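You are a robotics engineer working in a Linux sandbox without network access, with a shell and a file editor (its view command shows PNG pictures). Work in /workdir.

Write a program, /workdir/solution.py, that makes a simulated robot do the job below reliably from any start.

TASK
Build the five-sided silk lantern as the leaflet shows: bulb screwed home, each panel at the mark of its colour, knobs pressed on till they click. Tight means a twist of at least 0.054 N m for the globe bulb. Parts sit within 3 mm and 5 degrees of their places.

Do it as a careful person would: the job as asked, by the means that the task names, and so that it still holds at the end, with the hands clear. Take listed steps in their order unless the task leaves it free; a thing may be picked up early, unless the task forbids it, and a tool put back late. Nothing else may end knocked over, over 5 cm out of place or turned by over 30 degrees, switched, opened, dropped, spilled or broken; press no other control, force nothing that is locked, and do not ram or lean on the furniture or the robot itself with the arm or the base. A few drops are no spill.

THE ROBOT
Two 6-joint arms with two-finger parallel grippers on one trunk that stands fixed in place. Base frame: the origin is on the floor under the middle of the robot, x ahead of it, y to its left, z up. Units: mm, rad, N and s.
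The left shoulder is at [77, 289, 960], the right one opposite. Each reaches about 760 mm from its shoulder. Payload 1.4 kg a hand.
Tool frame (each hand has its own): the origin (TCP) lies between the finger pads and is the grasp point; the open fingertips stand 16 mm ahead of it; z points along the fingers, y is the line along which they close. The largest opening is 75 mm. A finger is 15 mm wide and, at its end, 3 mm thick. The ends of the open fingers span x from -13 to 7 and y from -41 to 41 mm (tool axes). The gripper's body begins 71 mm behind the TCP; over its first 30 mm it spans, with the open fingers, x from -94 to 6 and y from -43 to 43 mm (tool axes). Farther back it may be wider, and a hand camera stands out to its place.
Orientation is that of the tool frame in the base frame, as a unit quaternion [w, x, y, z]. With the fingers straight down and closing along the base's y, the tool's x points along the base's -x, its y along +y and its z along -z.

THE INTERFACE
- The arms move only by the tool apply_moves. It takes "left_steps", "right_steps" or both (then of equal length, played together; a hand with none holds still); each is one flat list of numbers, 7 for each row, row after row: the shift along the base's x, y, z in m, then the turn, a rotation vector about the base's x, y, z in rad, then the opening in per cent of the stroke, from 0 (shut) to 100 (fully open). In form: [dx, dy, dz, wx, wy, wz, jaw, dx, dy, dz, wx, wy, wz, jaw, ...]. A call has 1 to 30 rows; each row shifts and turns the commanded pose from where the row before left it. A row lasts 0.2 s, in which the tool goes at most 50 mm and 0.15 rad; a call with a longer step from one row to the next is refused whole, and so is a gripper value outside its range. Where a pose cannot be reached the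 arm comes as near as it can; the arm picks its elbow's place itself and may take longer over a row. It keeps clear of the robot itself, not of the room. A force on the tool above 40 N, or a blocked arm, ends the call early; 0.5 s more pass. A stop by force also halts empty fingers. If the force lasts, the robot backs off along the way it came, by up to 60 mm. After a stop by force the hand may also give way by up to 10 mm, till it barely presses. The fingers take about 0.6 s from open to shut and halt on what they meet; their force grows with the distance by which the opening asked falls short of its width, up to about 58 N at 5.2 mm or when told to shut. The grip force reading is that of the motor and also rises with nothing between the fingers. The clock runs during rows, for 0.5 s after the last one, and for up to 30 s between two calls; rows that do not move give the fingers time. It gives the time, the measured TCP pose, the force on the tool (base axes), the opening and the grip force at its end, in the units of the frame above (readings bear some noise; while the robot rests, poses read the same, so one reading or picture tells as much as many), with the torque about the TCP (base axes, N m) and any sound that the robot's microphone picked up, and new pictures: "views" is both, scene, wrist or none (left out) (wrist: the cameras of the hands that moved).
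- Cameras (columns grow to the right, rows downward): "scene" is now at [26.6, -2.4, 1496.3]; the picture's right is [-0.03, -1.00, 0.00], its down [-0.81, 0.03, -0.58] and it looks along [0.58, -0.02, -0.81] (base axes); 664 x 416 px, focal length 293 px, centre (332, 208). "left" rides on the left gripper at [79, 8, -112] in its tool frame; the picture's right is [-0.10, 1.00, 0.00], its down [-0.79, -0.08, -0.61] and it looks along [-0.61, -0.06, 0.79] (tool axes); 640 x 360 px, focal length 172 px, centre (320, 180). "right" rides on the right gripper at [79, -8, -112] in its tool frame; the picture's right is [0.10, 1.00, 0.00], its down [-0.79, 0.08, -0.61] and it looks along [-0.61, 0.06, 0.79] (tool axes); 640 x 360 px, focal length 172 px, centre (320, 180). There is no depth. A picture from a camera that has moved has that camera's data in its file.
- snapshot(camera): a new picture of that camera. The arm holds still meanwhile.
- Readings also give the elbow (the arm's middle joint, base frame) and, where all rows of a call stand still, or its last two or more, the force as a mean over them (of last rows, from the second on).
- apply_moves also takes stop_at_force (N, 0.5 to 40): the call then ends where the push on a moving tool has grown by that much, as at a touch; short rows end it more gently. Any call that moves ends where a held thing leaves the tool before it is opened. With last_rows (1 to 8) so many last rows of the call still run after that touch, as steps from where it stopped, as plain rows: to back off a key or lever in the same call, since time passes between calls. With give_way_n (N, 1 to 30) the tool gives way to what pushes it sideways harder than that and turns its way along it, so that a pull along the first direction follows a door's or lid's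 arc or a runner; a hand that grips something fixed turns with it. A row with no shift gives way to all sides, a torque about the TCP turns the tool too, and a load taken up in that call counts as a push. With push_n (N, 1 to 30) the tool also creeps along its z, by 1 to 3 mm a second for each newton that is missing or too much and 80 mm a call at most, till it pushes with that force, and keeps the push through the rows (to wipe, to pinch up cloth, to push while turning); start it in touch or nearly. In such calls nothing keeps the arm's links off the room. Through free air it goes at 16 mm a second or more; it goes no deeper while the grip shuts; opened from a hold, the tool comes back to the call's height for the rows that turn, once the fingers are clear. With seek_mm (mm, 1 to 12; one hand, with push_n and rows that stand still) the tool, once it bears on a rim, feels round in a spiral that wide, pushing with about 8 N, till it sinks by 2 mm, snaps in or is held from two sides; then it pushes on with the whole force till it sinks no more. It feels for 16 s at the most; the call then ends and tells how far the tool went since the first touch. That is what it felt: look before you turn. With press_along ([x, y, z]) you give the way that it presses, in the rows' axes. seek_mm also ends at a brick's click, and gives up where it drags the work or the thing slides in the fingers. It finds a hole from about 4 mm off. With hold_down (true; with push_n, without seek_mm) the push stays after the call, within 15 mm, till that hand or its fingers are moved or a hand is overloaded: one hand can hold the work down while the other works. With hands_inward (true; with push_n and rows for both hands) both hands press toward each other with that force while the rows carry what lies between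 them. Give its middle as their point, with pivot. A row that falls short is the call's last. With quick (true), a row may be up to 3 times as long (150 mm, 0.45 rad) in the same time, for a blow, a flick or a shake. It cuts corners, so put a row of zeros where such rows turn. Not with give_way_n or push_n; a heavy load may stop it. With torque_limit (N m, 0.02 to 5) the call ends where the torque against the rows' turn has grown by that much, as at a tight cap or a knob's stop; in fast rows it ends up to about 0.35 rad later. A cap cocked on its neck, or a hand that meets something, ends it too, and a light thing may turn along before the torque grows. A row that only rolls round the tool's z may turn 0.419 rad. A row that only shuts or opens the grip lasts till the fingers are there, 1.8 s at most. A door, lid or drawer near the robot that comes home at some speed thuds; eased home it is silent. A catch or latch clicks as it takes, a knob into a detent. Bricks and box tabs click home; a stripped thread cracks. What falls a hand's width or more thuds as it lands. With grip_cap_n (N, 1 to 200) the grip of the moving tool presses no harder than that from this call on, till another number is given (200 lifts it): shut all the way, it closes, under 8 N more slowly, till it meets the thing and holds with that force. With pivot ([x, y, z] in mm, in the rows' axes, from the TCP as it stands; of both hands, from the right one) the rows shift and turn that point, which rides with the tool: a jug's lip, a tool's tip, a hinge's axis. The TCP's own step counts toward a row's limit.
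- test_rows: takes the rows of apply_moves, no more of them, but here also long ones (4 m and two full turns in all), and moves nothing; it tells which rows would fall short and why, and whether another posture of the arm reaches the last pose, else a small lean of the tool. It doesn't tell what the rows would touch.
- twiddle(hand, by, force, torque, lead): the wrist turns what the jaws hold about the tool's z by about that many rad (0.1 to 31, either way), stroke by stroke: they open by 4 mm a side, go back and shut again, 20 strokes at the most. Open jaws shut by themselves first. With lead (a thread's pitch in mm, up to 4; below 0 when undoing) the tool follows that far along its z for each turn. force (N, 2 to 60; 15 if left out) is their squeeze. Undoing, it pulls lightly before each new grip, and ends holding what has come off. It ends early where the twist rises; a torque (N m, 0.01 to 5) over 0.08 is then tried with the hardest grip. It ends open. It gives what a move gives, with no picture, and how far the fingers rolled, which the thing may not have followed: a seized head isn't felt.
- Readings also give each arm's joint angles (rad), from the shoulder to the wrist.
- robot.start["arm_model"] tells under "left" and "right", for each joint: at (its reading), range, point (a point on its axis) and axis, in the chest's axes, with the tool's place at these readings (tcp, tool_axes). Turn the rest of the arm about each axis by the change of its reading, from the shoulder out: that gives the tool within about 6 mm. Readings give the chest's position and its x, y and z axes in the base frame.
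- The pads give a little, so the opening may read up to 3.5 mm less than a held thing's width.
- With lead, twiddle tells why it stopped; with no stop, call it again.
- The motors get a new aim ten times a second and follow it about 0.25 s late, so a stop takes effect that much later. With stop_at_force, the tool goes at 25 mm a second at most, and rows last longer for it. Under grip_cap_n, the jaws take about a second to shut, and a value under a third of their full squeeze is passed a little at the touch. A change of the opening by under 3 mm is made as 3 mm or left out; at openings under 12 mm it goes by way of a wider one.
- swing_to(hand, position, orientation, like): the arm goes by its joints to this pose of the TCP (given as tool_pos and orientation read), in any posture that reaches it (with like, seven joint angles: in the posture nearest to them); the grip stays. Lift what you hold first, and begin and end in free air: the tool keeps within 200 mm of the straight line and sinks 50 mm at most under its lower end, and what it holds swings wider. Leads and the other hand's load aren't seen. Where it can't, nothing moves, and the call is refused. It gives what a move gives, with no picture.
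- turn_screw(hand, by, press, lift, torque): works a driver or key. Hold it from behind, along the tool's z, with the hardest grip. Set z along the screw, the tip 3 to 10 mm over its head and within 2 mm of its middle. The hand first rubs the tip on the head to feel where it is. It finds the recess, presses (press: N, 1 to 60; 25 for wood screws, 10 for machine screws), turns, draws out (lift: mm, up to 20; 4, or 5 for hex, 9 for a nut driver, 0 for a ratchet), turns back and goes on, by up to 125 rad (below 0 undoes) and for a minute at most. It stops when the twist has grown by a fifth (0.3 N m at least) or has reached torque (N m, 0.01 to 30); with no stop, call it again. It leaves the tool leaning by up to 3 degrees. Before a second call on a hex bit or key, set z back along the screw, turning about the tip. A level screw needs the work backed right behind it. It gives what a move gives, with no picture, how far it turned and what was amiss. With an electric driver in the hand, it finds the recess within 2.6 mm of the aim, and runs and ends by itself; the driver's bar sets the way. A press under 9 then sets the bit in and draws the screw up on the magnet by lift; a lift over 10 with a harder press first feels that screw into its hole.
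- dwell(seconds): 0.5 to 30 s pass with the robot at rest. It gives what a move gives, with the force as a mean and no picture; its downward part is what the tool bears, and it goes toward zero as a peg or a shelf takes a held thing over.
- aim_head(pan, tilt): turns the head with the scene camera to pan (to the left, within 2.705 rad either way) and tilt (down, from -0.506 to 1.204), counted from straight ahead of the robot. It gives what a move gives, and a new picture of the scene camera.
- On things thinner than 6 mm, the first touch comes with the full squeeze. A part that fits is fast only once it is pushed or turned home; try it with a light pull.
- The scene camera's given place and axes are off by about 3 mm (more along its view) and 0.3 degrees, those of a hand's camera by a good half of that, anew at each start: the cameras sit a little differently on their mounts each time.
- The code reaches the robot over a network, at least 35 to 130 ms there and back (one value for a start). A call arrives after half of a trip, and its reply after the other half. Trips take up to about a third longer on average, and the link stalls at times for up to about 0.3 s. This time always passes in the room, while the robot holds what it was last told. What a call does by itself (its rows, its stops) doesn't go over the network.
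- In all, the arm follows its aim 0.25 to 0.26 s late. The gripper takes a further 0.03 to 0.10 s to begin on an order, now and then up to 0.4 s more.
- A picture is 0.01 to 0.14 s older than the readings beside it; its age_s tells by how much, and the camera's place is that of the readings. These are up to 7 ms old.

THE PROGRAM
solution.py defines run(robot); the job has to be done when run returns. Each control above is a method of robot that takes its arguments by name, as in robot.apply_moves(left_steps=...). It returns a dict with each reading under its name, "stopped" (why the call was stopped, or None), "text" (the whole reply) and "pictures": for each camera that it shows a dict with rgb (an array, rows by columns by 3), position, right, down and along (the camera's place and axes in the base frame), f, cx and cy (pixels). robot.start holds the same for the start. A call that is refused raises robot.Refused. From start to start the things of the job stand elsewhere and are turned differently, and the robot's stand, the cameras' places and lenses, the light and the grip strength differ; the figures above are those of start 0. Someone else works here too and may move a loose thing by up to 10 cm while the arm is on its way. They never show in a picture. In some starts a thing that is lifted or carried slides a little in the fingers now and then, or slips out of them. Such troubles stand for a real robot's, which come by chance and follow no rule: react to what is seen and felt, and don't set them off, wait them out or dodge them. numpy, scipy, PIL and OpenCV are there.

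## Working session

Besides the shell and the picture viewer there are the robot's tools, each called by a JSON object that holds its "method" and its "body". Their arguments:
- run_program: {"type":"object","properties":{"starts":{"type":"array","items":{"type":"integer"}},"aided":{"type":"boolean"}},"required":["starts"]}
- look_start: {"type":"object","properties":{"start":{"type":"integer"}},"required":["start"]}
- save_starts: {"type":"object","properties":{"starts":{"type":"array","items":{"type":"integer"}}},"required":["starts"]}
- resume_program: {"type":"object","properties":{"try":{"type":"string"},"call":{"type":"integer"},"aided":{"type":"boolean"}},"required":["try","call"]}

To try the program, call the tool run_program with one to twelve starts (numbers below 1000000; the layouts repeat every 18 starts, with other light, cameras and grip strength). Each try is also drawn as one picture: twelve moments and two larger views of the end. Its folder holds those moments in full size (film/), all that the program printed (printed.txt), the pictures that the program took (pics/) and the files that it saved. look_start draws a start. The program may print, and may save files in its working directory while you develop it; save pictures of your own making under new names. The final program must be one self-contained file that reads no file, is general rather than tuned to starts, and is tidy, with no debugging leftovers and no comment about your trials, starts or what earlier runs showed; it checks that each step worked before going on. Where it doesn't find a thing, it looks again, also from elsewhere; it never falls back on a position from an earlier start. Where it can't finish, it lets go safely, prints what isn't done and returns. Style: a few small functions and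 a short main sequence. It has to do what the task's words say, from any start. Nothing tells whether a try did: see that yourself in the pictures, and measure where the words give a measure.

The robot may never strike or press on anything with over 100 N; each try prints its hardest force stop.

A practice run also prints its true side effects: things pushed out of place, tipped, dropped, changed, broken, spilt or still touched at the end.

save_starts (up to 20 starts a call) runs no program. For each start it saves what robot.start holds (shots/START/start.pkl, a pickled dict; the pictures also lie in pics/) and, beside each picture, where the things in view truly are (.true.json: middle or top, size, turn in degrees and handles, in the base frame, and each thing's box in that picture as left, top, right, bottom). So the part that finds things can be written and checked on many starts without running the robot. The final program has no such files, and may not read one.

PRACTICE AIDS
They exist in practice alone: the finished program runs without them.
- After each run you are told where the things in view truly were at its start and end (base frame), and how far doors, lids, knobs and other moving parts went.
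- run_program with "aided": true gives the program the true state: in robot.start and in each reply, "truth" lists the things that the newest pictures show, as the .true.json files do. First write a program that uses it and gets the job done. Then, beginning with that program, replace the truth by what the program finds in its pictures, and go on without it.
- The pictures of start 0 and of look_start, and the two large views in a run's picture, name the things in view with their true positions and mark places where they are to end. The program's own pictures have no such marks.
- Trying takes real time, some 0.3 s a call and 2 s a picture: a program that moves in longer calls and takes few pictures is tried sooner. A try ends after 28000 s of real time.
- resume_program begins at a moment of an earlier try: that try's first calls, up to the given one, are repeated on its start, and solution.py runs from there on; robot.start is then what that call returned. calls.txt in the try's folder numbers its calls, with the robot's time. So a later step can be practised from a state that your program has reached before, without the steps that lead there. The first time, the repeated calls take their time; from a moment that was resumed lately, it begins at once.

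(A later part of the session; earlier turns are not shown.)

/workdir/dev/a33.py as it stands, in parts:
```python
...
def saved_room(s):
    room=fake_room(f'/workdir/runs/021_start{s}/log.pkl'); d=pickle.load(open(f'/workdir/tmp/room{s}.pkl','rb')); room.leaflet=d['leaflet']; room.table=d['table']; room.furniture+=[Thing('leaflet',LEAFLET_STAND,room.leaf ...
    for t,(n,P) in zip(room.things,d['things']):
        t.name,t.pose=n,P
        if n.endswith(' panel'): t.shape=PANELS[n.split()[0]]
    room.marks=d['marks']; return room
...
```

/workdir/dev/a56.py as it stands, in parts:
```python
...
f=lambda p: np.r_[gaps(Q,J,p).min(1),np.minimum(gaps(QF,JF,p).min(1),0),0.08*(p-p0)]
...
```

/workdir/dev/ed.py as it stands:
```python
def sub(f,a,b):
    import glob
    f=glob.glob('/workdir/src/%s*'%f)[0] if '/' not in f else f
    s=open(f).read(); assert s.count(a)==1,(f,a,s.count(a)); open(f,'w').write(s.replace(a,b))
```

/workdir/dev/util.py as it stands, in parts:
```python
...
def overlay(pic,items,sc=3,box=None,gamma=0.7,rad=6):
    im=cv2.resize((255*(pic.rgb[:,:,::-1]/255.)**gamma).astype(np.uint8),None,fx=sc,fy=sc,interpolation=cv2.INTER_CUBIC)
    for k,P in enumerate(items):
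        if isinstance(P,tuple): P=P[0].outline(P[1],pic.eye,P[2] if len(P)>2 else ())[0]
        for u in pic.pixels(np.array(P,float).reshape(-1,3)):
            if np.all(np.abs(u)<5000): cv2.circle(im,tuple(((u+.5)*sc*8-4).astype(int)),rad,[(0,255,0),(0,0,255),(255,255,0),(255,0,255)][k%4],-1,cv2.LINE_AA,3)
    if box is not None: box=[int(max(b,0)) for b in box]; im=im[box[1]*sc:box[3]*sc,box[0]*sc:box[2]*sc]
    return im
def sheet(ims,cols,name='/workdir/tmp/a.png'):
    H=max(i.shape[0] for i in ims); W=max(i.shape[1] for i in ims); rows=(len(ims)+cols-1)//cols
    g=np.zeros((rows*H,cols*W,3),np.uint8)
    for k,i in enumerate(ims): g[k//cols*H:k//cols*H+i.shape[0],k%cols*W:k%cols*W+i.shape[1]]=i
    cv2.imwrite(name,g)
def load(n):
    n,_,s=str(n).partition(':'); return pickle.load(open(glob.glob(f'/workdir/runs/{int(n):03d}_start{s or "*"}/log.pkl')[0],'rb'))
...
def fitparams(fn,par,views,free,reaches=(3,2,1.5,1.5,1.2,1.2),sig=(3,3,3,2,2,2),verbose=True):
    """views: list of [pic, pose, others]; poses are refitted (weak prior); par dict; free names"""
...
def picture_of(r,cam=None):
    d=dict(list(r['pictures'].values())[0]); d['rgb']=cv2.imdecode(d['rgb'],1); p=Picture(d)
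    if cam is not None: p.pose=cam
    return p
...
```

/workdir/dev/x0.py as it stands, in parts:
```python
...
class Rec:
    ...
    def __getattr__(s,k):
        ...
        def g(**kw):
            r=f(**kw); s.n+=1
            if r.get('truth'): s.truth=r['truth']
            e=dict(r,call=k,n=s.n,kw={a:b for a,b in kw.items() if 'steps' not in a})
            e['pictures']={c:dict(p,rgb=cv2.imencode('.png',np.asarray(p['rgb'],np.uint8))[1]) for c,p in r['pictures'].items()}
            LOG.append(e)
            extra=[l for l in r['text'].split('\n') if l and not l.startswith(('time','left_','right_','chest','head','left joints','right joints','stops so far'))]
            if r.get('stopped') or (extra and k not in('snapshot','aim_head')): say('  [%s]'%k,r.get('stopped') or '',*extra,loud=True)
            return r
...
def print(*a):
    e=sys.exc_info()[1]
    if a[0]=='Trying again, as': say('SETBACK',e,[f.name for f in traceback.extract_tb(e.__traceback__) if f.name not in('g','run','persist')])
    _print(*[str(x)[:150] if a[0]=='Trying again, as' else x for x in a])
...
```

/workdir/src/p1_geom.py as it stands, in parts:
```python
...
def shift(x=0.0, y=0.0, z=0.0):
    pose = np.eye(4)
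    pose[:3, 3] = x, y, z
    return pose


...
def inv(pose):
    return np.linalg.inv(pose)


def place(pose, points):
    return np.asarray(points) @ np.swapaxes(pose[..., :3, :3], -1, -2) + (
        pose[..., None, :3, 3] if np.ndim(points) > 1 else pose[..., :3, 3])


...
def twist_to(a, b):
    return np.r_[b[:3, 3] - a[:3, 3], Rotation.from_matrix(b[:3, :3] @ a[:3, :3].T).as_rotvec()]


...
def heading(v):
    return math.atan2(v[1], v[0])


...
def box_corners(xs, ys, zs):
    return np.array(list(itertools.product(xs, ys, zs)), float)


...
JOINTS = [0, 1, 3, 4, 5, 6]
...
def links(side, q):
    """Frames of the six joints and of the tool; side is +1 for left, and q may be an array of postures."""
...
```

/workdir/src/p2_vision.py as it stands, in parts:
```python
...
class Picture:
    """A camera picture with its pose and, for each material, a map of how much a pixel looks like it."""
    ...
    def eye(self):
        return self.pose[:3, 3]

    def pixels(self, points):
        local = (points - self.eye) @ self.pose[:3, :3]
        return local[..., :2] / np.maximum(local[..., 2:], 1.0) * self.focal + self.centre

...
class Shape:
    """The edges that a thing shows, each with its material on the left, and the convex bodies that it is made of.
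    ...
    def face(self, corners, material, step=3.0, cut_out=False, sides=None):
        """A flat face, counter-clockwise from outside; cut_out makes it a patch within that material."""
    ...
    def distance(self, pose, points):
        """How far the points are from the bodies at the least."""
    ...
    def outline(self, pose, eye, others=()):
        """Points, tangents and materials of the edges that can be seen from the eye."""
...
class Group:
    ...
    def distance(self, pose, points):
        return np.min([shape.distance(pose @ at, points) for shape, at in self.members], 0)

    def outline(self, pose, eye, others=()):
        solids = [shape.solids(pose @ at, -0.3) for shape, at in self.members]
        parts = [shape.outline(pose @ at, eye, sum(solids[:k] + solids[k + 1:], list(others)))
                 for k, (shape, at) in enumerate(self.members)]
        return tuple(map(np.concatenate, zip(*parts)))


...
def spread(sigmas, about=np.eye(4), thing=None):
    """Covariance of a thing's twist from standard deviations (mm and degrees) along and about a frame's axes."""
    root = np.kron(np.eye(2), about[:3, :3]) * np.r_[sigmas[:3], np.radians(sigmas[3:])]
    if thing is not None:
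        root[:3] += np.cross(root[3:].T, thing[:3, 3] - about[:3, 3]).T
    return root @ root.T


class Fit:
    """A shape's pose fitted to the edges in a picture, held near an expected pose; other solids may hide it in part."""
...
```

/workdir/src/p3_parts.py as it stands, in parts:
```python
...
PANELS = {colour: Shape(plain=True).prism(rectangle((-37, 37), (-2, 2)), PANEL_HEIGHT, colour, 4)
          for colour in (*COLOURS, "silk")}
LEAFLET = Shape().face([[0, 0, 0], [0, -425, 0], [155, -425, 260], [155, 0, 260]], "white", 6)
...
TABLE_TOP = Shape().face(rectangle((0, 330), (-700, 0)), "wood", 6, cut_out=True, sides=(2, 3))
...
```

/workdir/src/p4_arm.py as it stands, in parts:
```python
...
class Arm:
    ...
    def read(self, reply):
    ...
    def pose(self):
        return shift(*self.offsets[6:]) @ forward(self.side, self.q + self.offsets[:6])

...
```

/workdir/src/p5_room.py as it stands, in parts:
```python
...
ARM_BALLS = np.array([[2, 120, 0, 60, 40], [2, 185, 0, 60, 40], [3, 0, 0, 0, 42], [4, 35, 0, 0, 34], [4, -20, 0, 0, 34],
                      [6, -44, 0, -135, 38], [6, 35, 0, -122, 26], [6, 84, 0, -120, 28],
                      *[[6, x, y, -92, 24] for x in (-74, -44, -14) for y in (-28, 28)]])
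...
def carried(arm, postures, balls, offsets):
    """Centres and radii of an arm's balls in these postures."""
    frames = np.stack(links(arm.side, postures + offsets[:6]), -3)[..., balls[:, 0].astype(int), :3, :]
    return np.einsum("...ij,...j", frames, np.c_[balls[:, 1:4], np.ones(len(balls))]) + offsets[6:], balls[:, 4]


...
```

View /workdir/tmp/a.png

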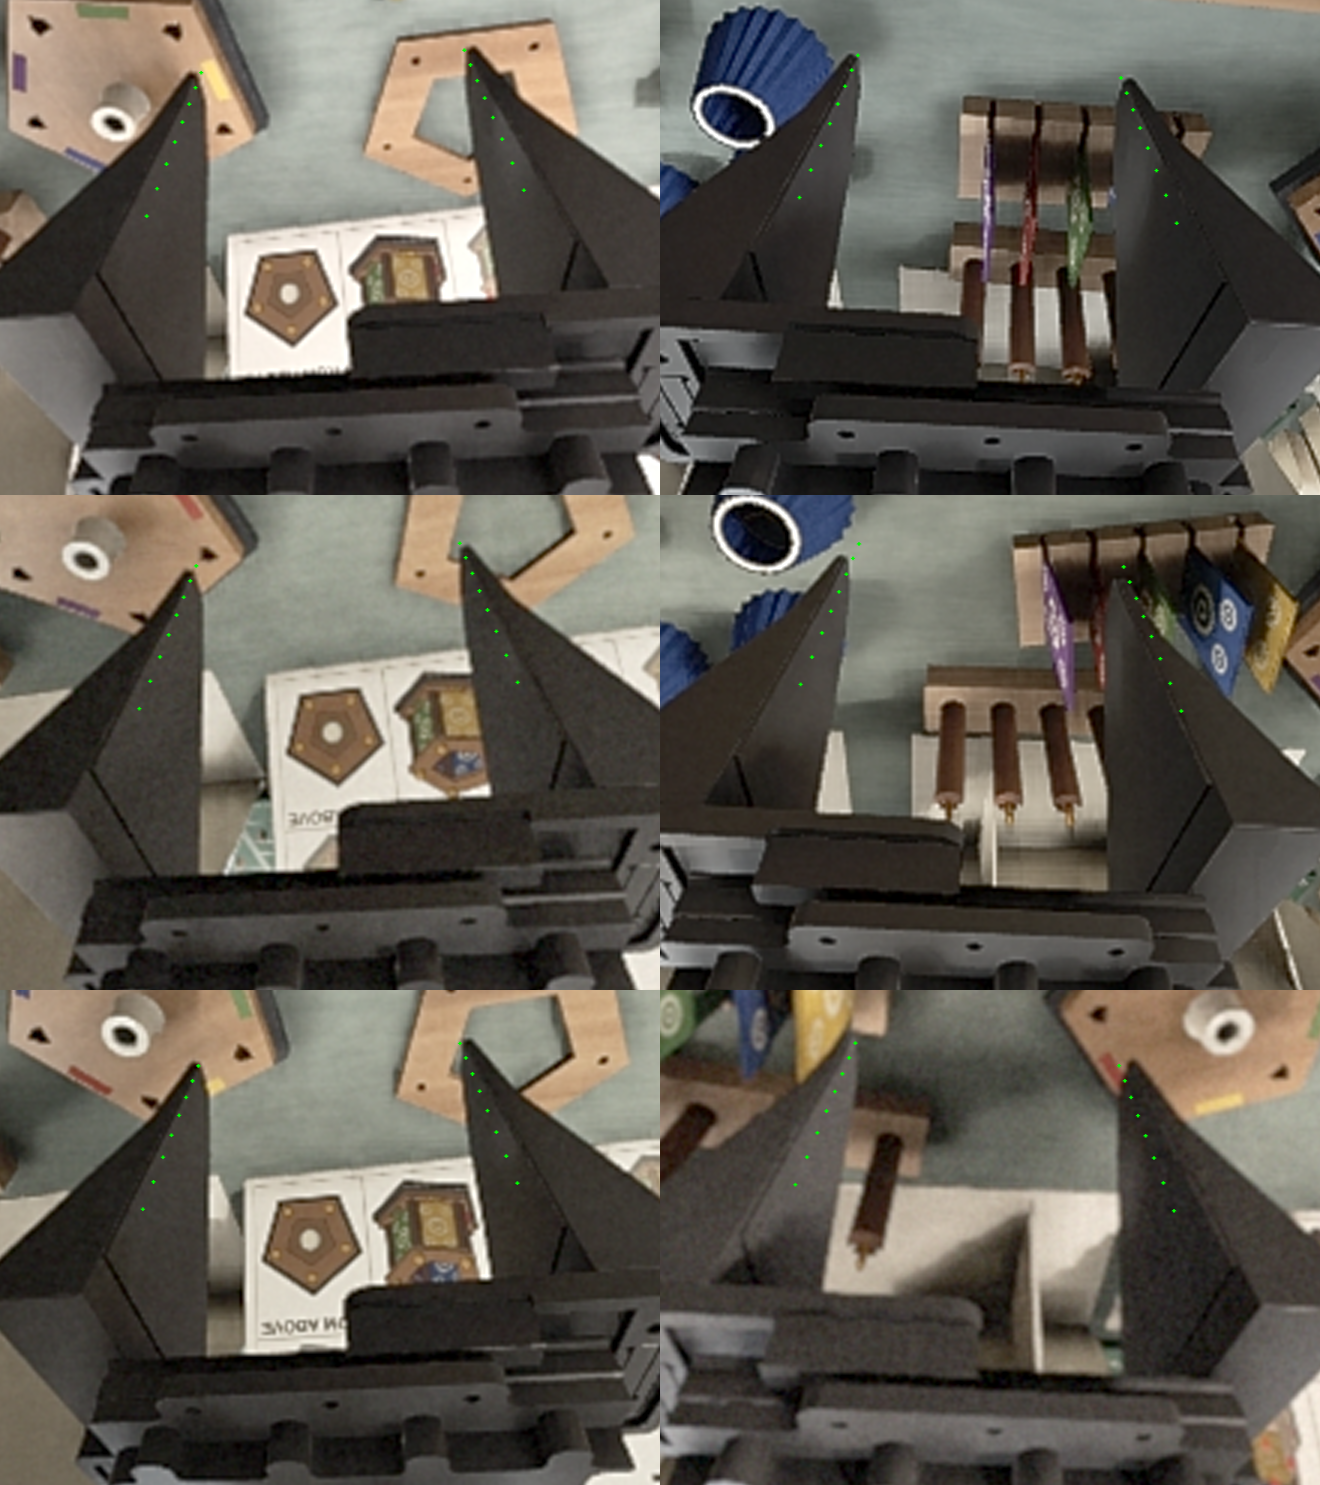

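```bash
cd /workdir/dev; cat > t.py <<'E'
from util import *
L=load('37:2')
last=None
for r in L:
    if 472<r.get('n',0)<600 and 'left_tool_pos' in r:
        v=(r['left_tool_pos'],r['left_joint angles'])
        if last is None or np.abs(np.array(v[0])-last[0]).max()>0.3: print(r['n'],r['call'],v); last=v
for r in L:
    if r.get('n') in (476,480,516,520,552,584,588): print(r['n'],r['cam'][:3,3],r['pictures']['left']['position'],r['refit'][0]['E'][:3,3])
L=load('37:3')
for r in L:
    if r.get('n') in (165,166,167,170,226,227): 
        q=np.array(r['right_joint angles'])[JOINTS]; print(r['n'],q,r['right_tool_pos'],r['right_wrist_force'],[f[:3,3] for f in links(-1,q)[2:6]])
for r in L:
    if 'survey' in r.get('ck',{}): print(r['n'])
E
python t.py; grep -B8 "^227" ../runs/037_start3/say.txt | cut -c1-140; cat a56.py | head -40
```

```text
473 apply_moves ([225.1, 461.3, 986.7], [-0.691, -0.016, 0.0, 1.813, 1.358, 1.525, -0.654])
474 apply_moves ([386.3, -11.1, 979.5], [0.813, 0.489, 0.0, 1.229, 1.068, 1.894, 0.775])
477 apply_moves ([387.1, -11.1, 979.6], [0.813, 0.49, 0.0, 1.225, 1.066, 1.897, 0.778])
481 apply_moves ([387.6, -11.2, 980.2], [0.813, 0.49, 0.0, 1.223, 1.066, 1.897, 0.778])
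485 apply_moves ([388.0, -11.3, 980.3], [0.813, 0.49, 0.0, 1.222, 1.066, 1.899, 0.78])
488 apply_moves ([388.2, -11.3, 980.6], [0.813, 0.492, 0.0, 1.222, 1.066, 1.899, 0.78])
492 apply_moves ([388.5, -11.5, 980.7], [0.812, 0.492, 0.0, 1.22, 1.066, 1.899, 0.78])
495 apply_moves ([388.9, -11.4, 980.7], [0.812, 0.492, 0.0, 1.22, 1.066, 1.899, 0.78])
500 apply_moves ([389.2, -11.6, 980.8], [0.812, 0.494, 0.0, 1.218, 1.066, 1.899, 0.78])
505 apply_moves ([389.7, -11.8, 980.8], [0.812, 0.494, 0.0, 1.218, 1.065, 1.899, 0.78])
511 apply_moves ([390.0, -11.9, 980.8], [0.812, 0.494, 0.0, 1.216, 1.065, 1.899, 0.78])
517 apply_moves ([390.1, -12.3, 980.8], [0.812, 0.496, 0.0, 1.215, 1.065, 1.901, 0.78])
524 apply_moves ([390.5, -12.5, 980.7], [0.812, 0.496, 0.0, 1.215, 1.065, 1.901, 0.78])
533 apply_moves ([390.8, -12.3, 980.7], [0.812, 0.497, 0.0, 1.213, 1.065, 1.901, 0.782])
544 apply_moves ([391.1, -12.4, 980.5], [0.812, 0.499, 0.0, 1.213, 1.063, 1.902, 0.782])
554 apply_moves ([391.5, -12.6, 980.2], [0.812, 0.499, 0.0, 1.213, 1.063, 1.902, 0.782])
567 apply_moves ([391.7, -12.7, 979.9], [0.81, 0.501, 0.0, 1.211, 1.063, 1.902, 0.782])
580 apply_moves ([392.0, -12.8, 979.9], [0.81, 0.501, 0.0, 1.211, 1.063, 1.904, 0.782])
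597 apply_moves ([392.3, -12.8, 979.6], [0.81, 0.503, 0.0, 1.211, 1.061, 1.904, 0.784])
476 [ 267.15   -3.55 1042.28] [ 264.7   -4.3 1043. ] [ 343.2  -156.64  739.82]
480 [ 267.21   -3.46 1042.16] [ 265.2   -4.5 1043.1] [ 343.04 -156.27  739.83]
516 [ 267.2    -3.48 1042.16] [ 267.3   -5.7 1042.9] [ 342.17 -156.05  739.82]
520 [ 267.2    -3.49 1042.16] [ 267.5   -5.8 1042.8] [ 342.28 -156.1   739.82]
552 [ 267.2    -3.49 1042.16] [ 268.6   -6.6 1042.3] [ 342.25 -156.12  739.82]
584 [ 267.2    -3.49 1042.16] [ 269.1   -7.2 1041.7] [ 342.22 -156.06  739.82]
588 [ 267.18   -3.51 1042.16] [ 269.2   -7.2 1041.5] [ 342.28 -156.02  739.82]
165 [-0.14  0.58  1.53  0.96  1.53 -1.1 ] [455.0, -387.8, 863.5] [0.4, -0.4, 0.9] [array([ 223.29, -323.01, 1180.68]), array([ 461.97, -356.65, 1106.37]), array([ 467.07, -357.36, 1032.55]), array([ 467.07, -357.36, 1032.55])]
166 [-0.14  0.58  1.53  0.96  1.53 -1.1 ] [454.8, -388.0, 863.3] [-0.3, -0.3, 0.3] [array([ 223.29, -323.01, 1180.68]), array([ 461.97, -356.65, 1106.37]), array([ 467.07, -357.36, 1032.55]), array([ 467.07, -357.36, 1032.55])]
167 [-0.14  0.58  1.53  0.96  1.52 -1.1 ] [454.8, -386.9, 863.2] [-0.1, 0.0, 1.0] [array([ 223.29, -323.01, 1180.68]), array([ 461.97, -356.65, 1106.37]), array([ 467.07, -357.36, 1032.55]), array([ 467.07, -357.36, 1032.55])]
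170 [-0.14  0.58  1.53  0.96  1.52 -1.1 ] [454.5, -386.9, 863.1] [-0.8, 1.0, 0.1] [array([ 223.29, -323.01, 1180.68]), array([ 461.97, -356.65, 1106.37]), array([ 467.07, -357.36, 1032.55]), array([ 467.07, -357.36, 1032.55])]
226 [-0.35  0.67  1.38  1.01  1.53 -1.29] [457.2, -484.4, 865.1] [-0.6, 0.6, 1.0] [array([ 233.37, -363.88, 1166.27]), array([ 463.39, -448.62, 1106.8 ]), array([ 468.84, -450.63, 1033.02]), array([ 468.84, -450.63, 1033.02])]
227 [-0.35  0.67  1.38  1.02  1.53 -1.29] [456.7, -483.8, 865.0] [-1.5, -0.4, -0.1] [array([ 233.37, -363.88, 1166.27]), array([ 463.39, -448.62, 1106.8 ]), array([ 468.56, -450.53, 1033.  ]), array([ 468.56, -450.53, 1033.  ])]
5
215     r see post 81/0.66 [-0.4 0.9 -0.3 0.7 -0.3 0.3] 
215    truth post [71.6 -0.0 92.0] y1 t0; post [21.7 68.7 92.0] y73 t0; post [22.3 -68.6 92.0] y-72 t0;
216 CHECKPOINT s6
216 TAKE post right cost 0.1 lean 0 0 [447.0 -472.7 758.7]
218     r see post rack 279/0.86 [2.3 -0.1 4.0 -0.3 -0.1 0.1] 
218     r see post 86/0.84 [0.3 0.5 -0.0 0.2 -0.1 -0.1] 
221     r see post rack 276/0.85 [-0.5 -2.4 -0.0 -0.1 -0.1 -0.2] 
221     r see post 83/0.81 [0.3 0.2 0.0 0.1 -0.2 0.1] 
227   [apply_moves]  the right forearm leant on something, up to 5 N
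227   gripped 21.6 [1.5 0.0 3.0 0.0 0.4 0.0] F [-0.5 0.5 0.4]
from util import *
from scipy.optimize import least_squares
B,Fr=pickle.load(open('/workdir/tmp/body.pkl','rb'))
Q=np.array([(b[0]+b[1])/2 for b in B]); J=np.array([b[2] for b in B])*.75; QF=np.array([f[0] for f in Fr]); JF=np.array([f[1] for f in Fr])*.75
sd=lambda d: np.linalg.norm(np.maximum(d,0),axis=-1)+np.minimum(d.max(-1),0)
def dist(c,p):
    return np.minimum(sd(np.stack([c[...,0]-p[0],c[...,2]-p[1],c[...,1]-p[2]],-1)),sd(np.stack([np.hypot(c[...,0]-60,c[...,1]-300)-p[3],c[...,2]-p[4]],-1)))
S0=[(6,-3,48,-45,30,1),(6,-80,40,-85,30,1),(6,84,8,-120,30,0),(6,-44,0,-135,45,0),(4,-20,0,0,40,0),(3,0,0,0,50,0),(2,185,0,60,45,0)]
def gaps(Q,J,p):
    F=links(1,Q); out=[]
    for k,(l,*_,sym) in enumerate(S0):
        x,y,z,r=p[6+4*k:10+4*k]
        out.append(np.min([dist(F[l][:,:3,:3]@np.array([x,s*y,z])+F[l][:,:3,3],p)-r for s in((-1,1) if sym else (1,))],0))
    out.append(np.min([dist(np.einsum('nij,nj->ni',F[6][:,:3,:3],np.c_[0*J,s*(J/2+2),0*J+14])+F[6][:,:3,3],p)-p[5] for s in(-1,1)],0))
    return np.array(out).T
p0=np.r_[140,850,340,60,1010,25,np.array([s[1:5] for s in S0]).ravel()].astype(float)
f=lambda p: np.r_[gaps(Q,J,p).min(1),np.minimum(gaps(QF,JF,p).min(1),0),0.08*(p-p0)]
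p=least_squares(f,p0,loss='soft_l1',f_scale=3).x
print(p[:6].round(1)); print(p[6:].reshape(-1,4).round()); g=gaps(Q,J,p); print(np.percentile(g.min(1),[0,2,10,50,90,98,100]).round(1), np.bincount(g.argmin(1))); print(np.percentile(gaps(QF,JF,p).min(1),[0,5,20]))
# my own model with a changed trunk
class A: side=1; offsets=np.zeros(9)
for px,pz in ((138,865),(160,865),(165,870),(170,870)):
    T=Shape().body(box_corners((-300,px),(-380,380),(600,pz))).body(np.r_[polygon(12,66,800),polygon(12,66,1030)]+[60,300,0])
    g=np.array([(lambda c,r:(T.distance(np.eye(4),c)-r).min())(*arm_balls(A,q[None],j)) for q,j in zip(Q,J)]); print(px,pz,np.percentile(g,[0,2,10,50,90,98,100]).round())
```

View /workdir/start0/pics/000_scene.png

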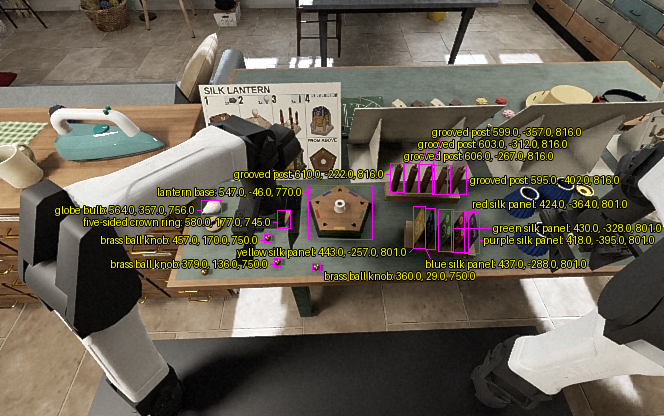

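```bash
cd /workdir/dev; cat >> util.py <<'E'
def ck_room(run,tag):
    import io,zlib,base64
    L=load(run); st=[r['ck'][tag] for r in L if tag in r.get('ck',{})][-1]
    named={k:v for k,v in globals().items() if isinstance(v,(Shape,Kind))}; named.update({('PANELS',c):s for c,s in PANELS.items()}); named.update(robot=None,reply=None,none=None)
    class U(pickle.Unpickler):
        def persistent_load(s,k): return globals()[k[1]] if k[0]=='class' else named[k]
    return U(io.BytesIO(zlib.decompress(base64.b85decode(st[1])))).load()
E
cat > t.py <<'E'
from util import *
L=load('37:3'); room=ck_room('37:3','s4'); a=room.right
print(room.table, room.furniture[0].pose, a.offsets*np.r_[[57.3]*6,1,1,1])
for r in L:
    if r.get('n') in (166,227): 
        q=np.array(r['right_joint angles'])[JOINTS]; c,rr=carried(a,q,ARM_BALLS,a.offsets); f=room.furniture[1]
        print(f.shape.distance(f.pose,c)-rr); print(place(inv(room.table),c[:6]))
ims=[]
edge=lambda x,z: place(room.table,np.linspace((x,-490,z),(x,-1100,z),60))
for n in (161,164,404,411):
    r=[r for r in L if r.get('n')==n][0]; p=picture_of(r,r['cam']); ims.append(overlay(p,[edge(355,275),edge(355,0),edge(335,275)],1,rad=8))
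r=[r for r in L if r['call']=='aim_head'][0]; p=picture_of(r); ims.append(overlay(p,[edge(355,275),edge(355,0),edge(335,275)],2,(300,60,620,240),rad=8))
sheet(ims,2)
E
python t.py; ls ../runs/037_start3/film; grep -n "^16[4-7] \|^22[67] " ../runs/037_start3/calls.txt | cut -c1-100
```

```text
[[  1.     0.     0.   205.02]
 [ -0.     1.     0.   362.07]
 [ -0.    -0.     1.   740.14]
 [  0.     0.     0.     1.  ]] [[  1.     0.01   0.   528.97]
 [ -0.01   1.     0.   334.71]
 [ -0.    -0.     1.   740.05]
 [  0.     0.     0.     1.  ]] [ 0.72 -0.95  0.85  2.48  2.01  1.52 11.51  4.37 -5.65]
[111.95  78.68  45.98  18.48  73.01  48.27 105.99 119.05  20.8   66.25  38.3   83.75  55.8  101.25]
[[ 159.2  -695.43  426.95]
 [ 214.6  -702.48  393.68]
 [ 265.74 -708.99  362.98]
 [ 302.52 -713.64  290.  ]
 [ 247.99 -706.67  288.44]
 [ 268.73 -709.09  257.72]]
[106.    76.19  46.68  16.98  68.8   44.9  104.08 103.26  17.05  61.69  35.13  79.77  53.21  97.86]
[[ 163.97 -763.27  421.  ]
 [ 218.44 -782.51  391.19]
 [ 268.71 -800.28  363.68]
 [ 304.02 -812.71  290.88]
 [ 252.2  -794.38  289.06]
 [ 272.1  -801.17  258.44]]
00_0s.png
01_47s.png
02_83s.png
03_105s.png
04_136s.png
05_173s.png
06_230s.png
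07_289s.png
08_365s.png
09_454s.png
10_592s.png
11_732s.png
164:164 310.6 s snapshot
165:165 314.0 s apply_moves
166:166 314.9 s apply_moves
167:167 315.9 s apply_moves
226:226 403.1 s apply_moves
227:227 404.9 s apply_moves
```

View /workdir/tmp/a.png

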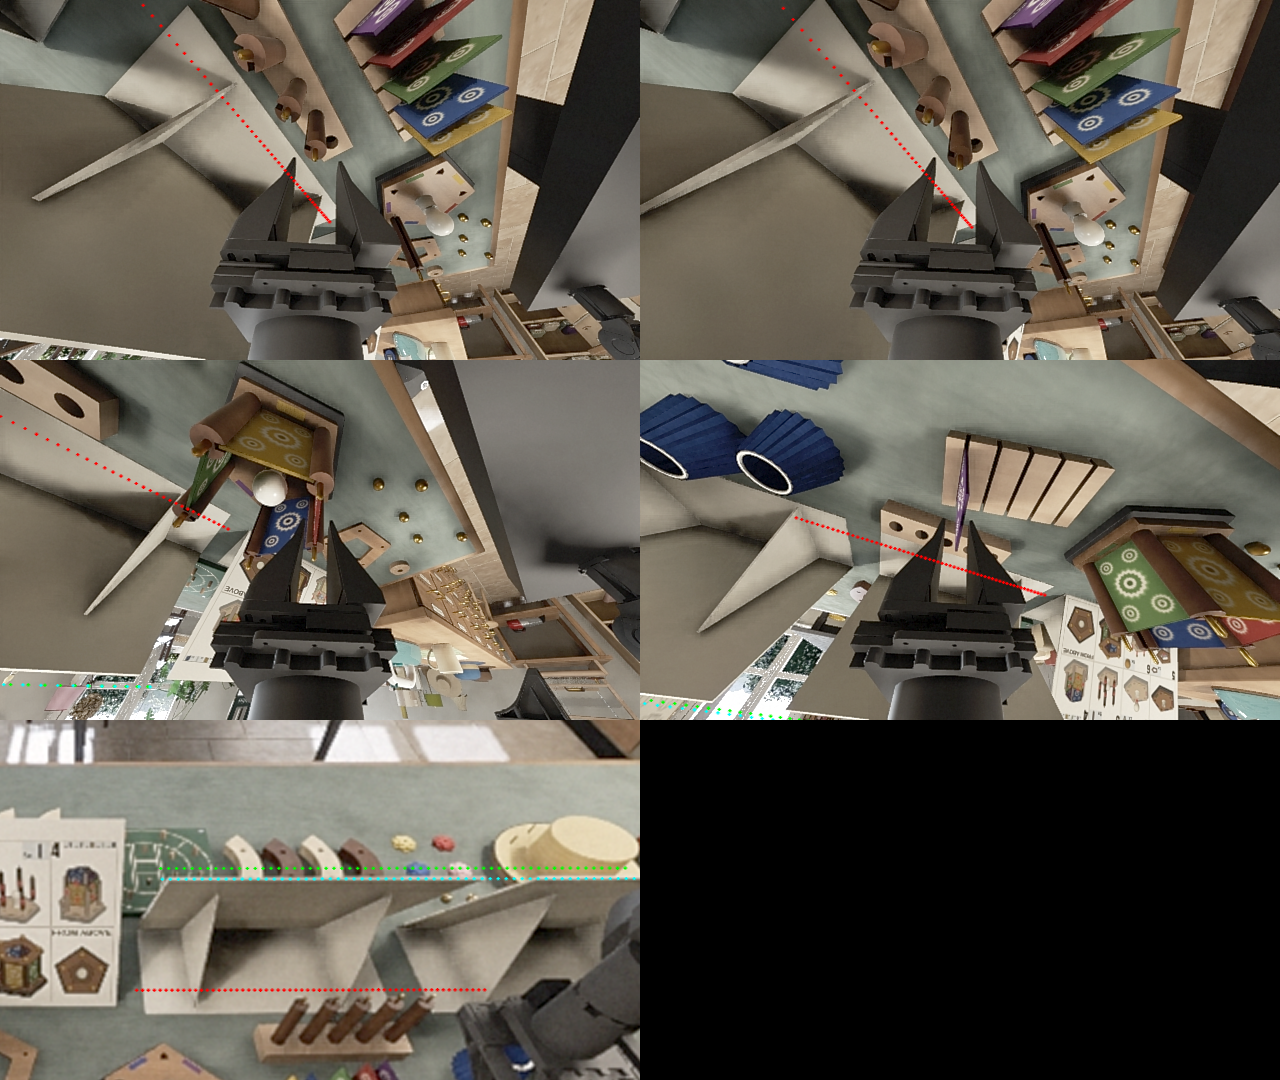

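```bash
cd /workdir/dev; cat > t.py <<'E'
from a33 import *
ims=[]
for s in range(18):
    room=saved_room(s); p=Picture(room.robot.r['pictures']['scene']); T=room.table; Lf=room.leaflet
    g=p.rgb.mean(2); out=[]
    for y0,y1 in ((-520,-700),(-700,-880)):
        xs=np.arange(290,400,1.); pts=place(T,box_corners(xs,np.linspace(y0,y1,30),[265])); px=p.pixels(pts).astype(np.float32)
        v=np.median(cv2.remap(g,px[None],None,cv2.INTER_LINEAR).reshape(len(xs),-1),1); d=np.gradient(v); out.append((xs[d.argmax()],round(d.max(),1)))
    rel=inv(T)@Lf; print(s,T[:2,3],round(math.degrees(heading(T[:3,0])),1),'leaflet',rel[:2,3],round(math.degrees(heading(rel[:3,0])),1),out, 'rack',place(inv(T),room.posts[0].on.pose[:3,3])[:2])
    if s in (0,1,2,3,7,12):
        c=p.pixels(place(T,np.array([200,-450,100.])))
        ims.append(overlay(p,[(TABLE_TOP,T),(LEAFLET,Lf),place(T,np.linspace((340,-490,265),(340,-900,265),30))],2,(c[0]-170,c[1]-80,c[0]+130,c[1]+100),rad=5))
sheet(ims,2)
E
python t.py
```

```text
0 [338.34 412.31] 0.2 leaflet [348.74 -44.94] -0.0 [(np.float64(364.0), np.float32(23.2)), (np.float64(364.0), np.float32(25.4))] rack [ 263.43 -721.66]
1 [172.54 358.24] -0.1 leaflet [342.37  -9.09] 1.0 [(np.float64(384.0), np.float32(51.8)), (np.float64(384.0), np.float32(47.8))] rack [ 269.2  -733.95]
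2 [244.79 316.05] -0.3 leaflet [330.14 -45.04] 1.0 [(np.float64(365.0), np.float32(25.2)), (np.float64(361.0), np.float32(21.5))] rack [ 273.74 -750.06]
3 [189.56 362.01] 0.0 leaflet [339.92 -27.23] -0.4 [(np.float64(360.0), np.float32(21.1)), (np.float64(358.0), np.float32(19.2))] rack [ 254.42 -791.39]
4 [289.28 512.87] 0.0 leaflet [348.18 -21.27] 0.5 [(np.float64(366.0), np.float32(21.0)), (np.float64(366.0), np.float32(18.7))] rack [ 274.33 -781.81]
5 [238.05 366.22] -0.1 leaflet [348.79  -5.76] -0.3 [(np.float64(372.0), np.float32(17.8)), (np.float64(369.0), np.float32(15.7))] rack [ 263.17 -745.  ]
6 [187.6  360.81] 0.2 leaflet [341.74 -52.2 ] -0.5 [(np.float64(364.0), np.float32(43.8)), (np.float64(367.0), np.float32(43.2))] rack [ 249.44 -790.71]
7 [285.12 414.45] -0.2 leaflet [339.69 -22.09] -0.7 [(np.float64(361.0), np.float32(43.7)), (np.float64(362.0), np.float32(30.6))] rack [ 250.95 -783.66]
8 [193.95 363.62] -0.2 leaflet [341.61 -49.05] -0.9 [(np.float64(360.0), np.float32(32.7)), (np.float64(359.0), np.float32(25.3))] rack [ 247.06 -695.84]
9 [287.78 465.87] 0.4 leaflet [343.05 -41.74] 1.5 [(np.float64(367.0), np.float32(16.4)), (np.float64(366.0), np.float32(19.5))] rack [ 264.46 -795.13]
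10 [237.95 466.47] -0.1 leaflet [341.81 -22.66] -1.2 [(np.float64(366.0), np.float32(23.3)), (np.float64(367.0), np.float32(23.0))] rack [ 252.86 -715.54]
11 [291.01 358.4 ] 0.1 leaflet [330.95 -47.32] -0.3 [(np.float64(366.0), np.float32(33.8)), (np.float64(367.0), np.float32(27.3))] rack [ 254.79 -725.66]
12 [196.86 520.78] -0.2 leaflet [336.23 -40.25] -3.1 [(np.float64(354.0), np.float32(26.7)), (np.float64(355.0), np.float32(27.4))] rack [ 240.79 -673.33]
13 [183.03 360.89] 0.0 leaflet [342.61 -12.63] 1.8 [(np.float64(370.0), np.float32(43.2)), (np.float64(369.0), np.float32(37.3))] rack [ 240.14 -763.34]
14 [246.69 418.59] 0.2 leaflet [350.69 -25.19] -1.6 [(np.float64(367.0), np.float32(15.3)), (np.float64(367.0), np.float32(14.7))] rack [ 247.23 -798.8 ]
15 [198.08 465.76] 0.5 leaflet [335.63 -19.61] 0.4 [(np.float64(361.0), np.float32(43.8)), (np.float64(362.0), np.float32(35.1))] rack [ 252.23 -756.75]
16 [293.06 458.22] -0.0 leaflet [343.57 -30.3 ] -1.5 [(np.float64(364.0), np.float32(27.8)), (np.float64(363.0), np.float32(26.8))] rack [ 260.86 -802.25]
17 [339.21 513.84] -0.2 leaflet [334.46  -2.43] 1.6 [(np.float64(364.0), np.float32(28.5)), (np.float64(360.0), np.float32(29.4))] rack [ 223.38 -745.6 ]
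```

View /workdir/tmp/a.png

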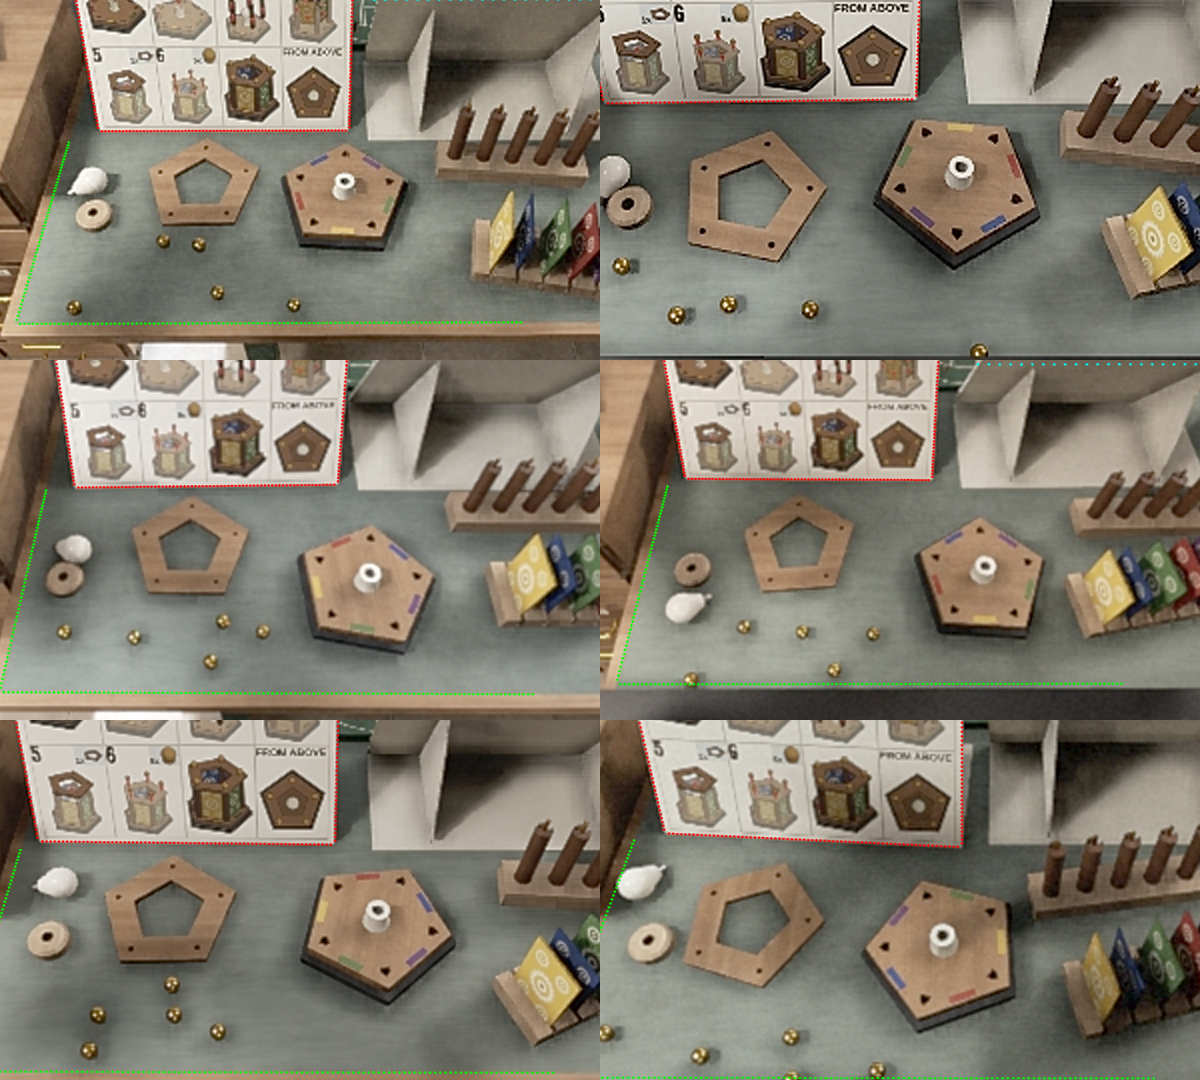

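```bash
cd /workdir/dev; cat > t.py <<'E'
from ed import sub
sub('p2','''    "red": (30,''','''    "black": (0, 999, -1.0, 0.4, 0.0, 4.5),
    "red": (30,''')
E
python t.py; cat > a59.py <<'E'
from a33 import *
def fingers(xb0=-6.,xb1=-52.,t0=3.,t1=7.,t2=20.,t3=10.,opening=75):
    shape=Shape()
    for s in (-1,1):
        pts=np.array([[xb1,0,-38],[xb0,0,13],[6,t0,14],[6,t1,-3],[6,t3,-14],[6,t2,-40]])*[1,s,1]+[0,s*opening/2,0]
        shape.face(pts[::s],'black',2,sides=(0,2,3,4) if s>0 else (0,1,2,4))
    return shape
if __name__=='__main__':
  views=[]
  for s in range(18):
    r=load('21:%d'%s)[0]
    for arm in ('left','right'):
        p=Picture(r['pictures'][arm]); q=r[arm+'_orientation']; T=shift(*r[arm+'_tool_pos']); T[:3,:3]=Rotation.from_quat([*q[1:],q[0]]).as_matrix()
        p.pose=inv(T)@p.pose; views.append([p,np.eye(4),()])
  print(len(fingers().outline(np.eye(4),p.eye)[0]))
  par=dict(xb0=-6.,xb1=-52.,t0=3.,t1=7.,t2=20.,t3=10.)
  fitparams(fingers,par,views,list(par),reaches=(8,6,5,4,3,2,1.5,1.5,1.2),sig=(1,1,1,.12,.12,.12))
  S=fingers(**par); D=[]
  for k,(p,P,_) in enumerate(views):
    f=Fit(p,(),S,np.eye(4),spread((1,1,1,.12,.12,.12),shift(*p.eye),np.eye(4))); D.append(twist_to(np.eye(4),f.pose)*[1,1,1,57.3,57.3,57.3]); print(k//2,'lr'[k%2],f.count,round(f.share,2),D[-1],end=' | ' if k%2==0 else '\n')
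  print(np.mean(D,0),np.std(D,0))
  sheet([overlay(p,[(S,P)],3,(210,135,430,260),rad=6) for p,P,_ in views[4:8]+views[12:14]],2)
E
python a59.py
```

```text
0
{'xb0': (-6.0, 10.0), 'xb1': (-52.0, 10.0), 't0': (3.0, 10.0), 't1': (7.0, 10.0), 't2': (20.0, 10.0), 't3': (10.0, 10.0)} 0 0 0.0
0 l 0 0.0 [0. 0. 0. 0. 0. 0.] | 0 r 0 0.0 [0. 0. 0. 0. 0. 0.]
1 l 0 0.0 [0. 0. 0. 0. 0. 0.] | 1 r 0 0.0 [0. 0. 0. 0. 0. 0.]
2 l 0 0.0 [0. 0. 0. 0. 0. 0.] | 2 r 0 0.0 [0. 0. 0. 0. 0. 0.]
3 l 0 0.0 [0. 0. 0. 0. 0. 0.] | 3 r 0 0.0 [0. 0. 0. 0. 0. 0.]
4 l 0 0.0 [0. 0. 0. 0. 0. 0.] | 4 r 0 0.0 [0. 0. 0. 0. 0. 0.]
5 l 0 0.0 [0. 0. 0. 0. 0. 0.] | 5 r 0 0.0 [0. 0. 0. 0. 0. 0.]
6 l 0 0.0 [0. 0. 0. 0. 0. 0.] | 6 r 0 0.0 [0. 0. 0. 0. 0. 0.]
7 l 0 0.0 [0. 0. 0. 0. 0. 0.] | 7 r 0 0.0 [0. 0. 0. 0. 0. 0.]
8 l 0 0.0 [0. 0. 0. 0. 0. 0.] | 8 r 0 0.0 [0. 0. 0. 0. 0. 0.]
9 l 0 0.0 [0. 0. 0. 0. 0. 0.] | 9 r 0 0.0 [0. 0. 0. 0. 0. 0.]
10 l 0 0.0 [0. 0. 0. 0. 0. 0.] | 10 r 0 0.0 [0. 0. 0. 0. 0. 0.]
11 l 0 0.0 [0. 0. 0. 0. 0. 0.] | 11 r 0 0.0 [0. 0. 0. 0. 0. 0.]
12 l 0 0.0 [0. 0. 0. 0. 0. 0.] | 12 r 0 0.0 [0. 0. 0. 0. 0. 0.]
13 l 0 0.0 [0. 0. 0. 0. 0. 0.] | 13 r 0 0.0 [0. 0. 0. 0. 0. 0.]
14 l 0 0.0 [0. 0. 0. 0. 0. 0.] | 14 r 0 0.0 [0. 0. 0. 0. 0. 0.]
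15 l 0 0.0 [0. 0. 0. 0. 0. 0.] | 15 r 0 0.0 [0. 0. 0. 0. 0. 0.]
16 l 0 0.0 [0. 0. 0. 0. 0. 0.] | 16 r 0 0.0 [0. 0. 0. 0. 0. 0.]
17 l 0 0.0 [0. 0. 0. 0. 0. 0.] | 17 r 0 0.0 [0. 0. 0. 0. 0. 0.]
[0. 0. 0. 0. 0. 0.] [0. 0. 0. 0. 0. 0.]
```

View /workdir/tmp/a.png

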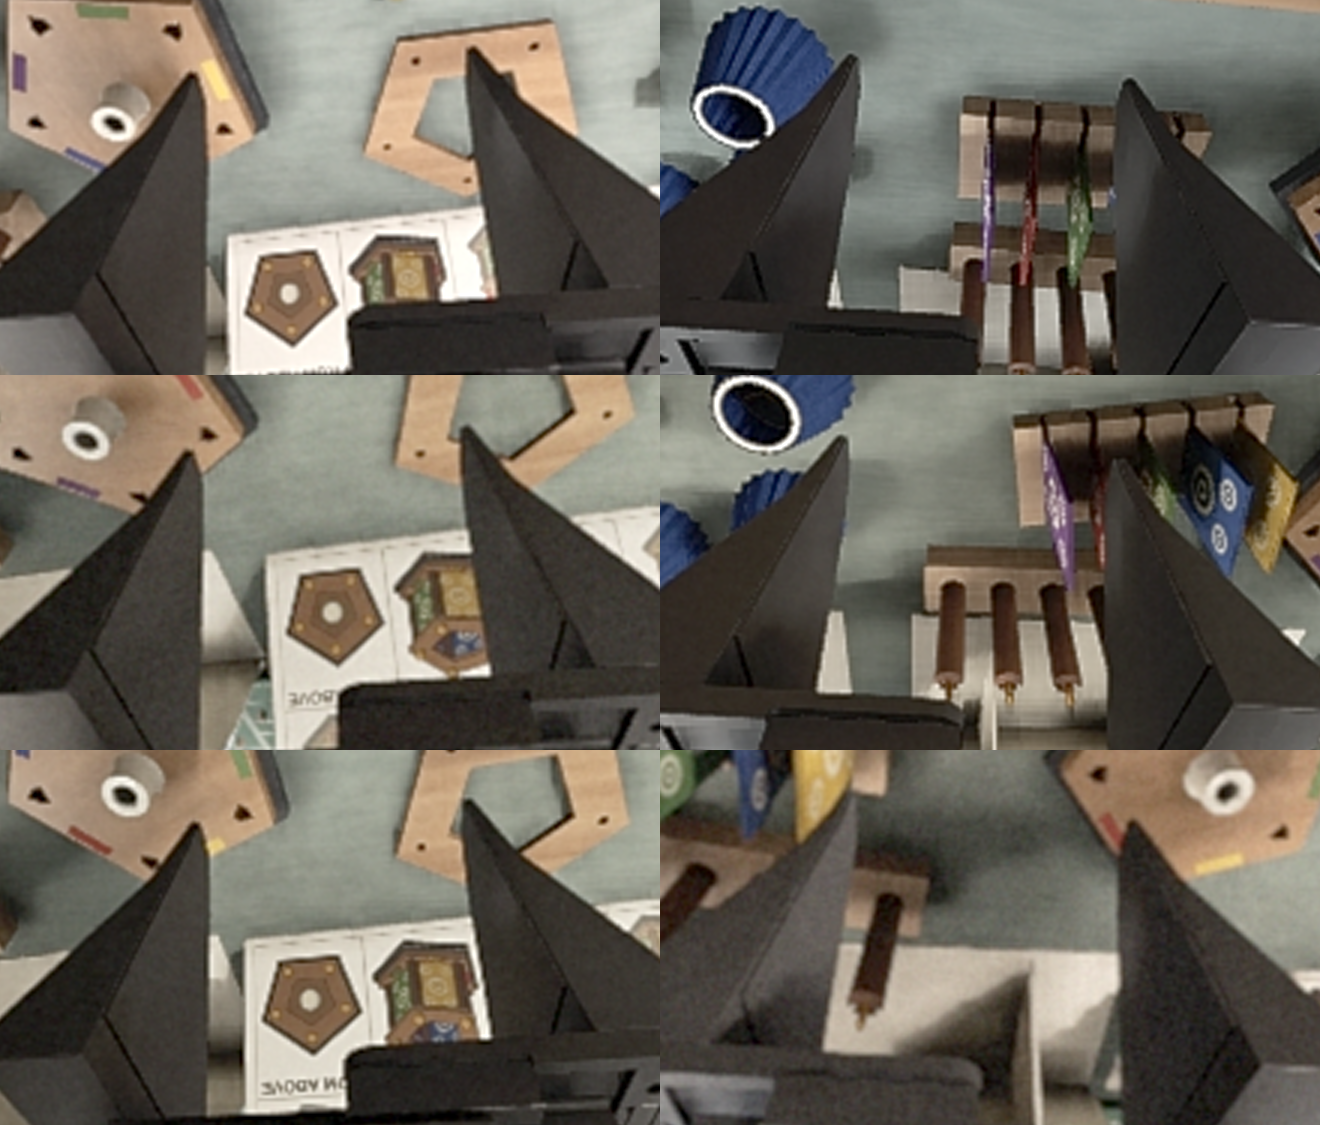

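```bash
cd /workdir/dev; python - <<'E'
s=open('a59.py').read()
a=s.index('def fingers'); b=s.index("if __name__")
s=s[:a]+'''def fingers(opening=75,**p):
    shape=Shape()
    for s,k in ((-1,'m'),(1,'p')):
        pts=np.array([[p[k+'1'],0,-30],[p[k+'0'],0,12],[6,p[k+'a'],13],[6,p[k+'b'],-6],[6,p[k+'c'],-36]])*[1,s,1]+[0,s*opening/2,0]
        shape.face(pts[::-s],'black',2,sides=(0,2,3) if s<0 else (0,1,3))
    return shape
P0={k+n:v for k in 'mp' for n,v in zip('10abc',(-46.,-8.,3.,8.,20.))}
'''+s[b:].replace('fingers().outline','fingers(**P0).outline').replace('par=dict(xb0=-6.,xb1=-52.,t0=3.,t1=7.,t2=20.,t3=10.)','par=dict(P0)').replace('views[4:8]+views[12:14]','views[6:8]+views[12:14]')
open('a59.py','w').write(s)
E
python a59.py
```

```text
108
{'m1': (-37.15, 0.61), 'm0': (-8.2, 0.61), 'ma': (3.97, 0.16), 'mb': (6.6, 0.18), 'mc': (18.56, 0.2), 'p1': (-37.81, 0.6), 'p0': (-8.91, 0.6), 'pa': (3.72, 0.16), 'pb': (6.33, 0.18), 'pc': (18.26, 0.2)} 2456 3672 0.25
0 l 77 0.75 [-0.1   0.74  1.08 -0.02  0.01 -0.02] | 0 r 66 0.64 [-2.32  1.45  1.37  0.01 -0.02 -0.05]
1 l 66 0.64 [ 0.51  0.62 -0.82 -0.01 -0.01 -0.02] | 1 r 83 0.81 [-1.9   0.4   0.37 -0.02 -0.03  0.01]
2 l 67 0.65 [ 0.18  0.23 -2.62  0.01 -0.08 -0.01] | 2 r 81 0.79 [ 0.16  0.42 -0.45  0.01 -0.01 -0.02]
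3 l 76 0.74 [-0.45 -0.17 -1.32 -0.03 -0.03  0.03] | 3 r 78 0.76 [-3.11 -2.49 -1.35  0.04 -0.1   0.08]
4 l 28 0.27 [-1.32 -0.52 -0.06 -0.03 -0.04  0.03] | 4 r 72 0.7 [ 1.01  0.03  1.28  0.05  0.05 -0.03]
5 l 73 0.71 [ 3.24 -2.09 -1.73  0.03  0.02  0.09] | 5 r 67 0.65 [-0.18  1.72 -1.49 -0.02 -0.04 -0.06]
6 l 79 0.77 [ 0.43  0.86  0.82 -0.04  0.02 -0.02] | 6 r 64 0.62 [ 3.53  0.7  -2.14 -0.01  0.03 -0.04]
7 l 52 0.5 [-2.36  1.18  1.02 -0.   -0.05 -0.06] | 7 r 94 0.91 [ 0.17 -1.08 -0.82  0.   -0.01  0.04]
8 l 82 0.8 [ 0.77  0.75 -1.09 -0.08  0.03  0.02] | 8 r 88 0.85 [ 0.99  0.17 -1.87  0.    0.   -0.01]
9 l 56 0.54 [ 0.5   1.77  1.01 -0.04  0.01 -0.05] | 9 r 29 0.28 [ 1.31  2.45  0.98 -0.04  0.04 -0.08]
10 l 81 0.79 [-1.12 -2.43 -1.37  0.03 -0.05  0.07] | 10 r 68 0.66 [ 2.16  1.12  0.6  -0.02  0.05 -0.04]
11 l 23 0.22 [ 0.16 -0.26  0.04  0.01  0.01  0.01] | 11 r 43 0.42 [-1.16 -0.23 -0.05 -0.01 -0.03  0.02]
12 l 65 0.63 [ 0.35 -2.97  0.08  0.01  0.02  0.12] | 12 r 75 0.73 [-1.56  0.03 -0.87  0.06 -0.06 -0.03]
13 l 79 0.77 [-0.7   1.61 -1.4  -0.09 -0.04 -0.01] | 13 r 69 0.67 [-0.58 -0.01 -1.7  -0.01 -0.03  0.01]
14 l 57 0.55 [ 0.66  1.42 -1.81 -0.02 -0.01 -0.04] | 14 r 84 0.82 [ 0.1   1.75  2.14 -0.05  0.05 -0.03]
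15 l 72 0.7 [-1.92 -0.38  0.76 -0.   -0.02  0.01] | 15 r 67 0.65 [ 0.97  2.45  0.25 -0.04  0.03 -0.08]
16 l 77 0.75 [ 1.04  0.6  -2.51  0.04 -0.03 -0.04] | 16 r 72 0.7 [-0.75  0.98 -0.13  0.01 -0.02 -0.04]
17 l 60 0.58 [-0.2   0.07 -2.21 -0.03 -0.04  0.02] | 17 r 86 0.83 [-1.9  -0.57 -0.92  0.08 -0.04 -0.01]
[-0.09  0.29 -0.47 -0.01 -0.01 -0.01] [1.44 1.28 1.24 0.04 0.04 0.05]
```

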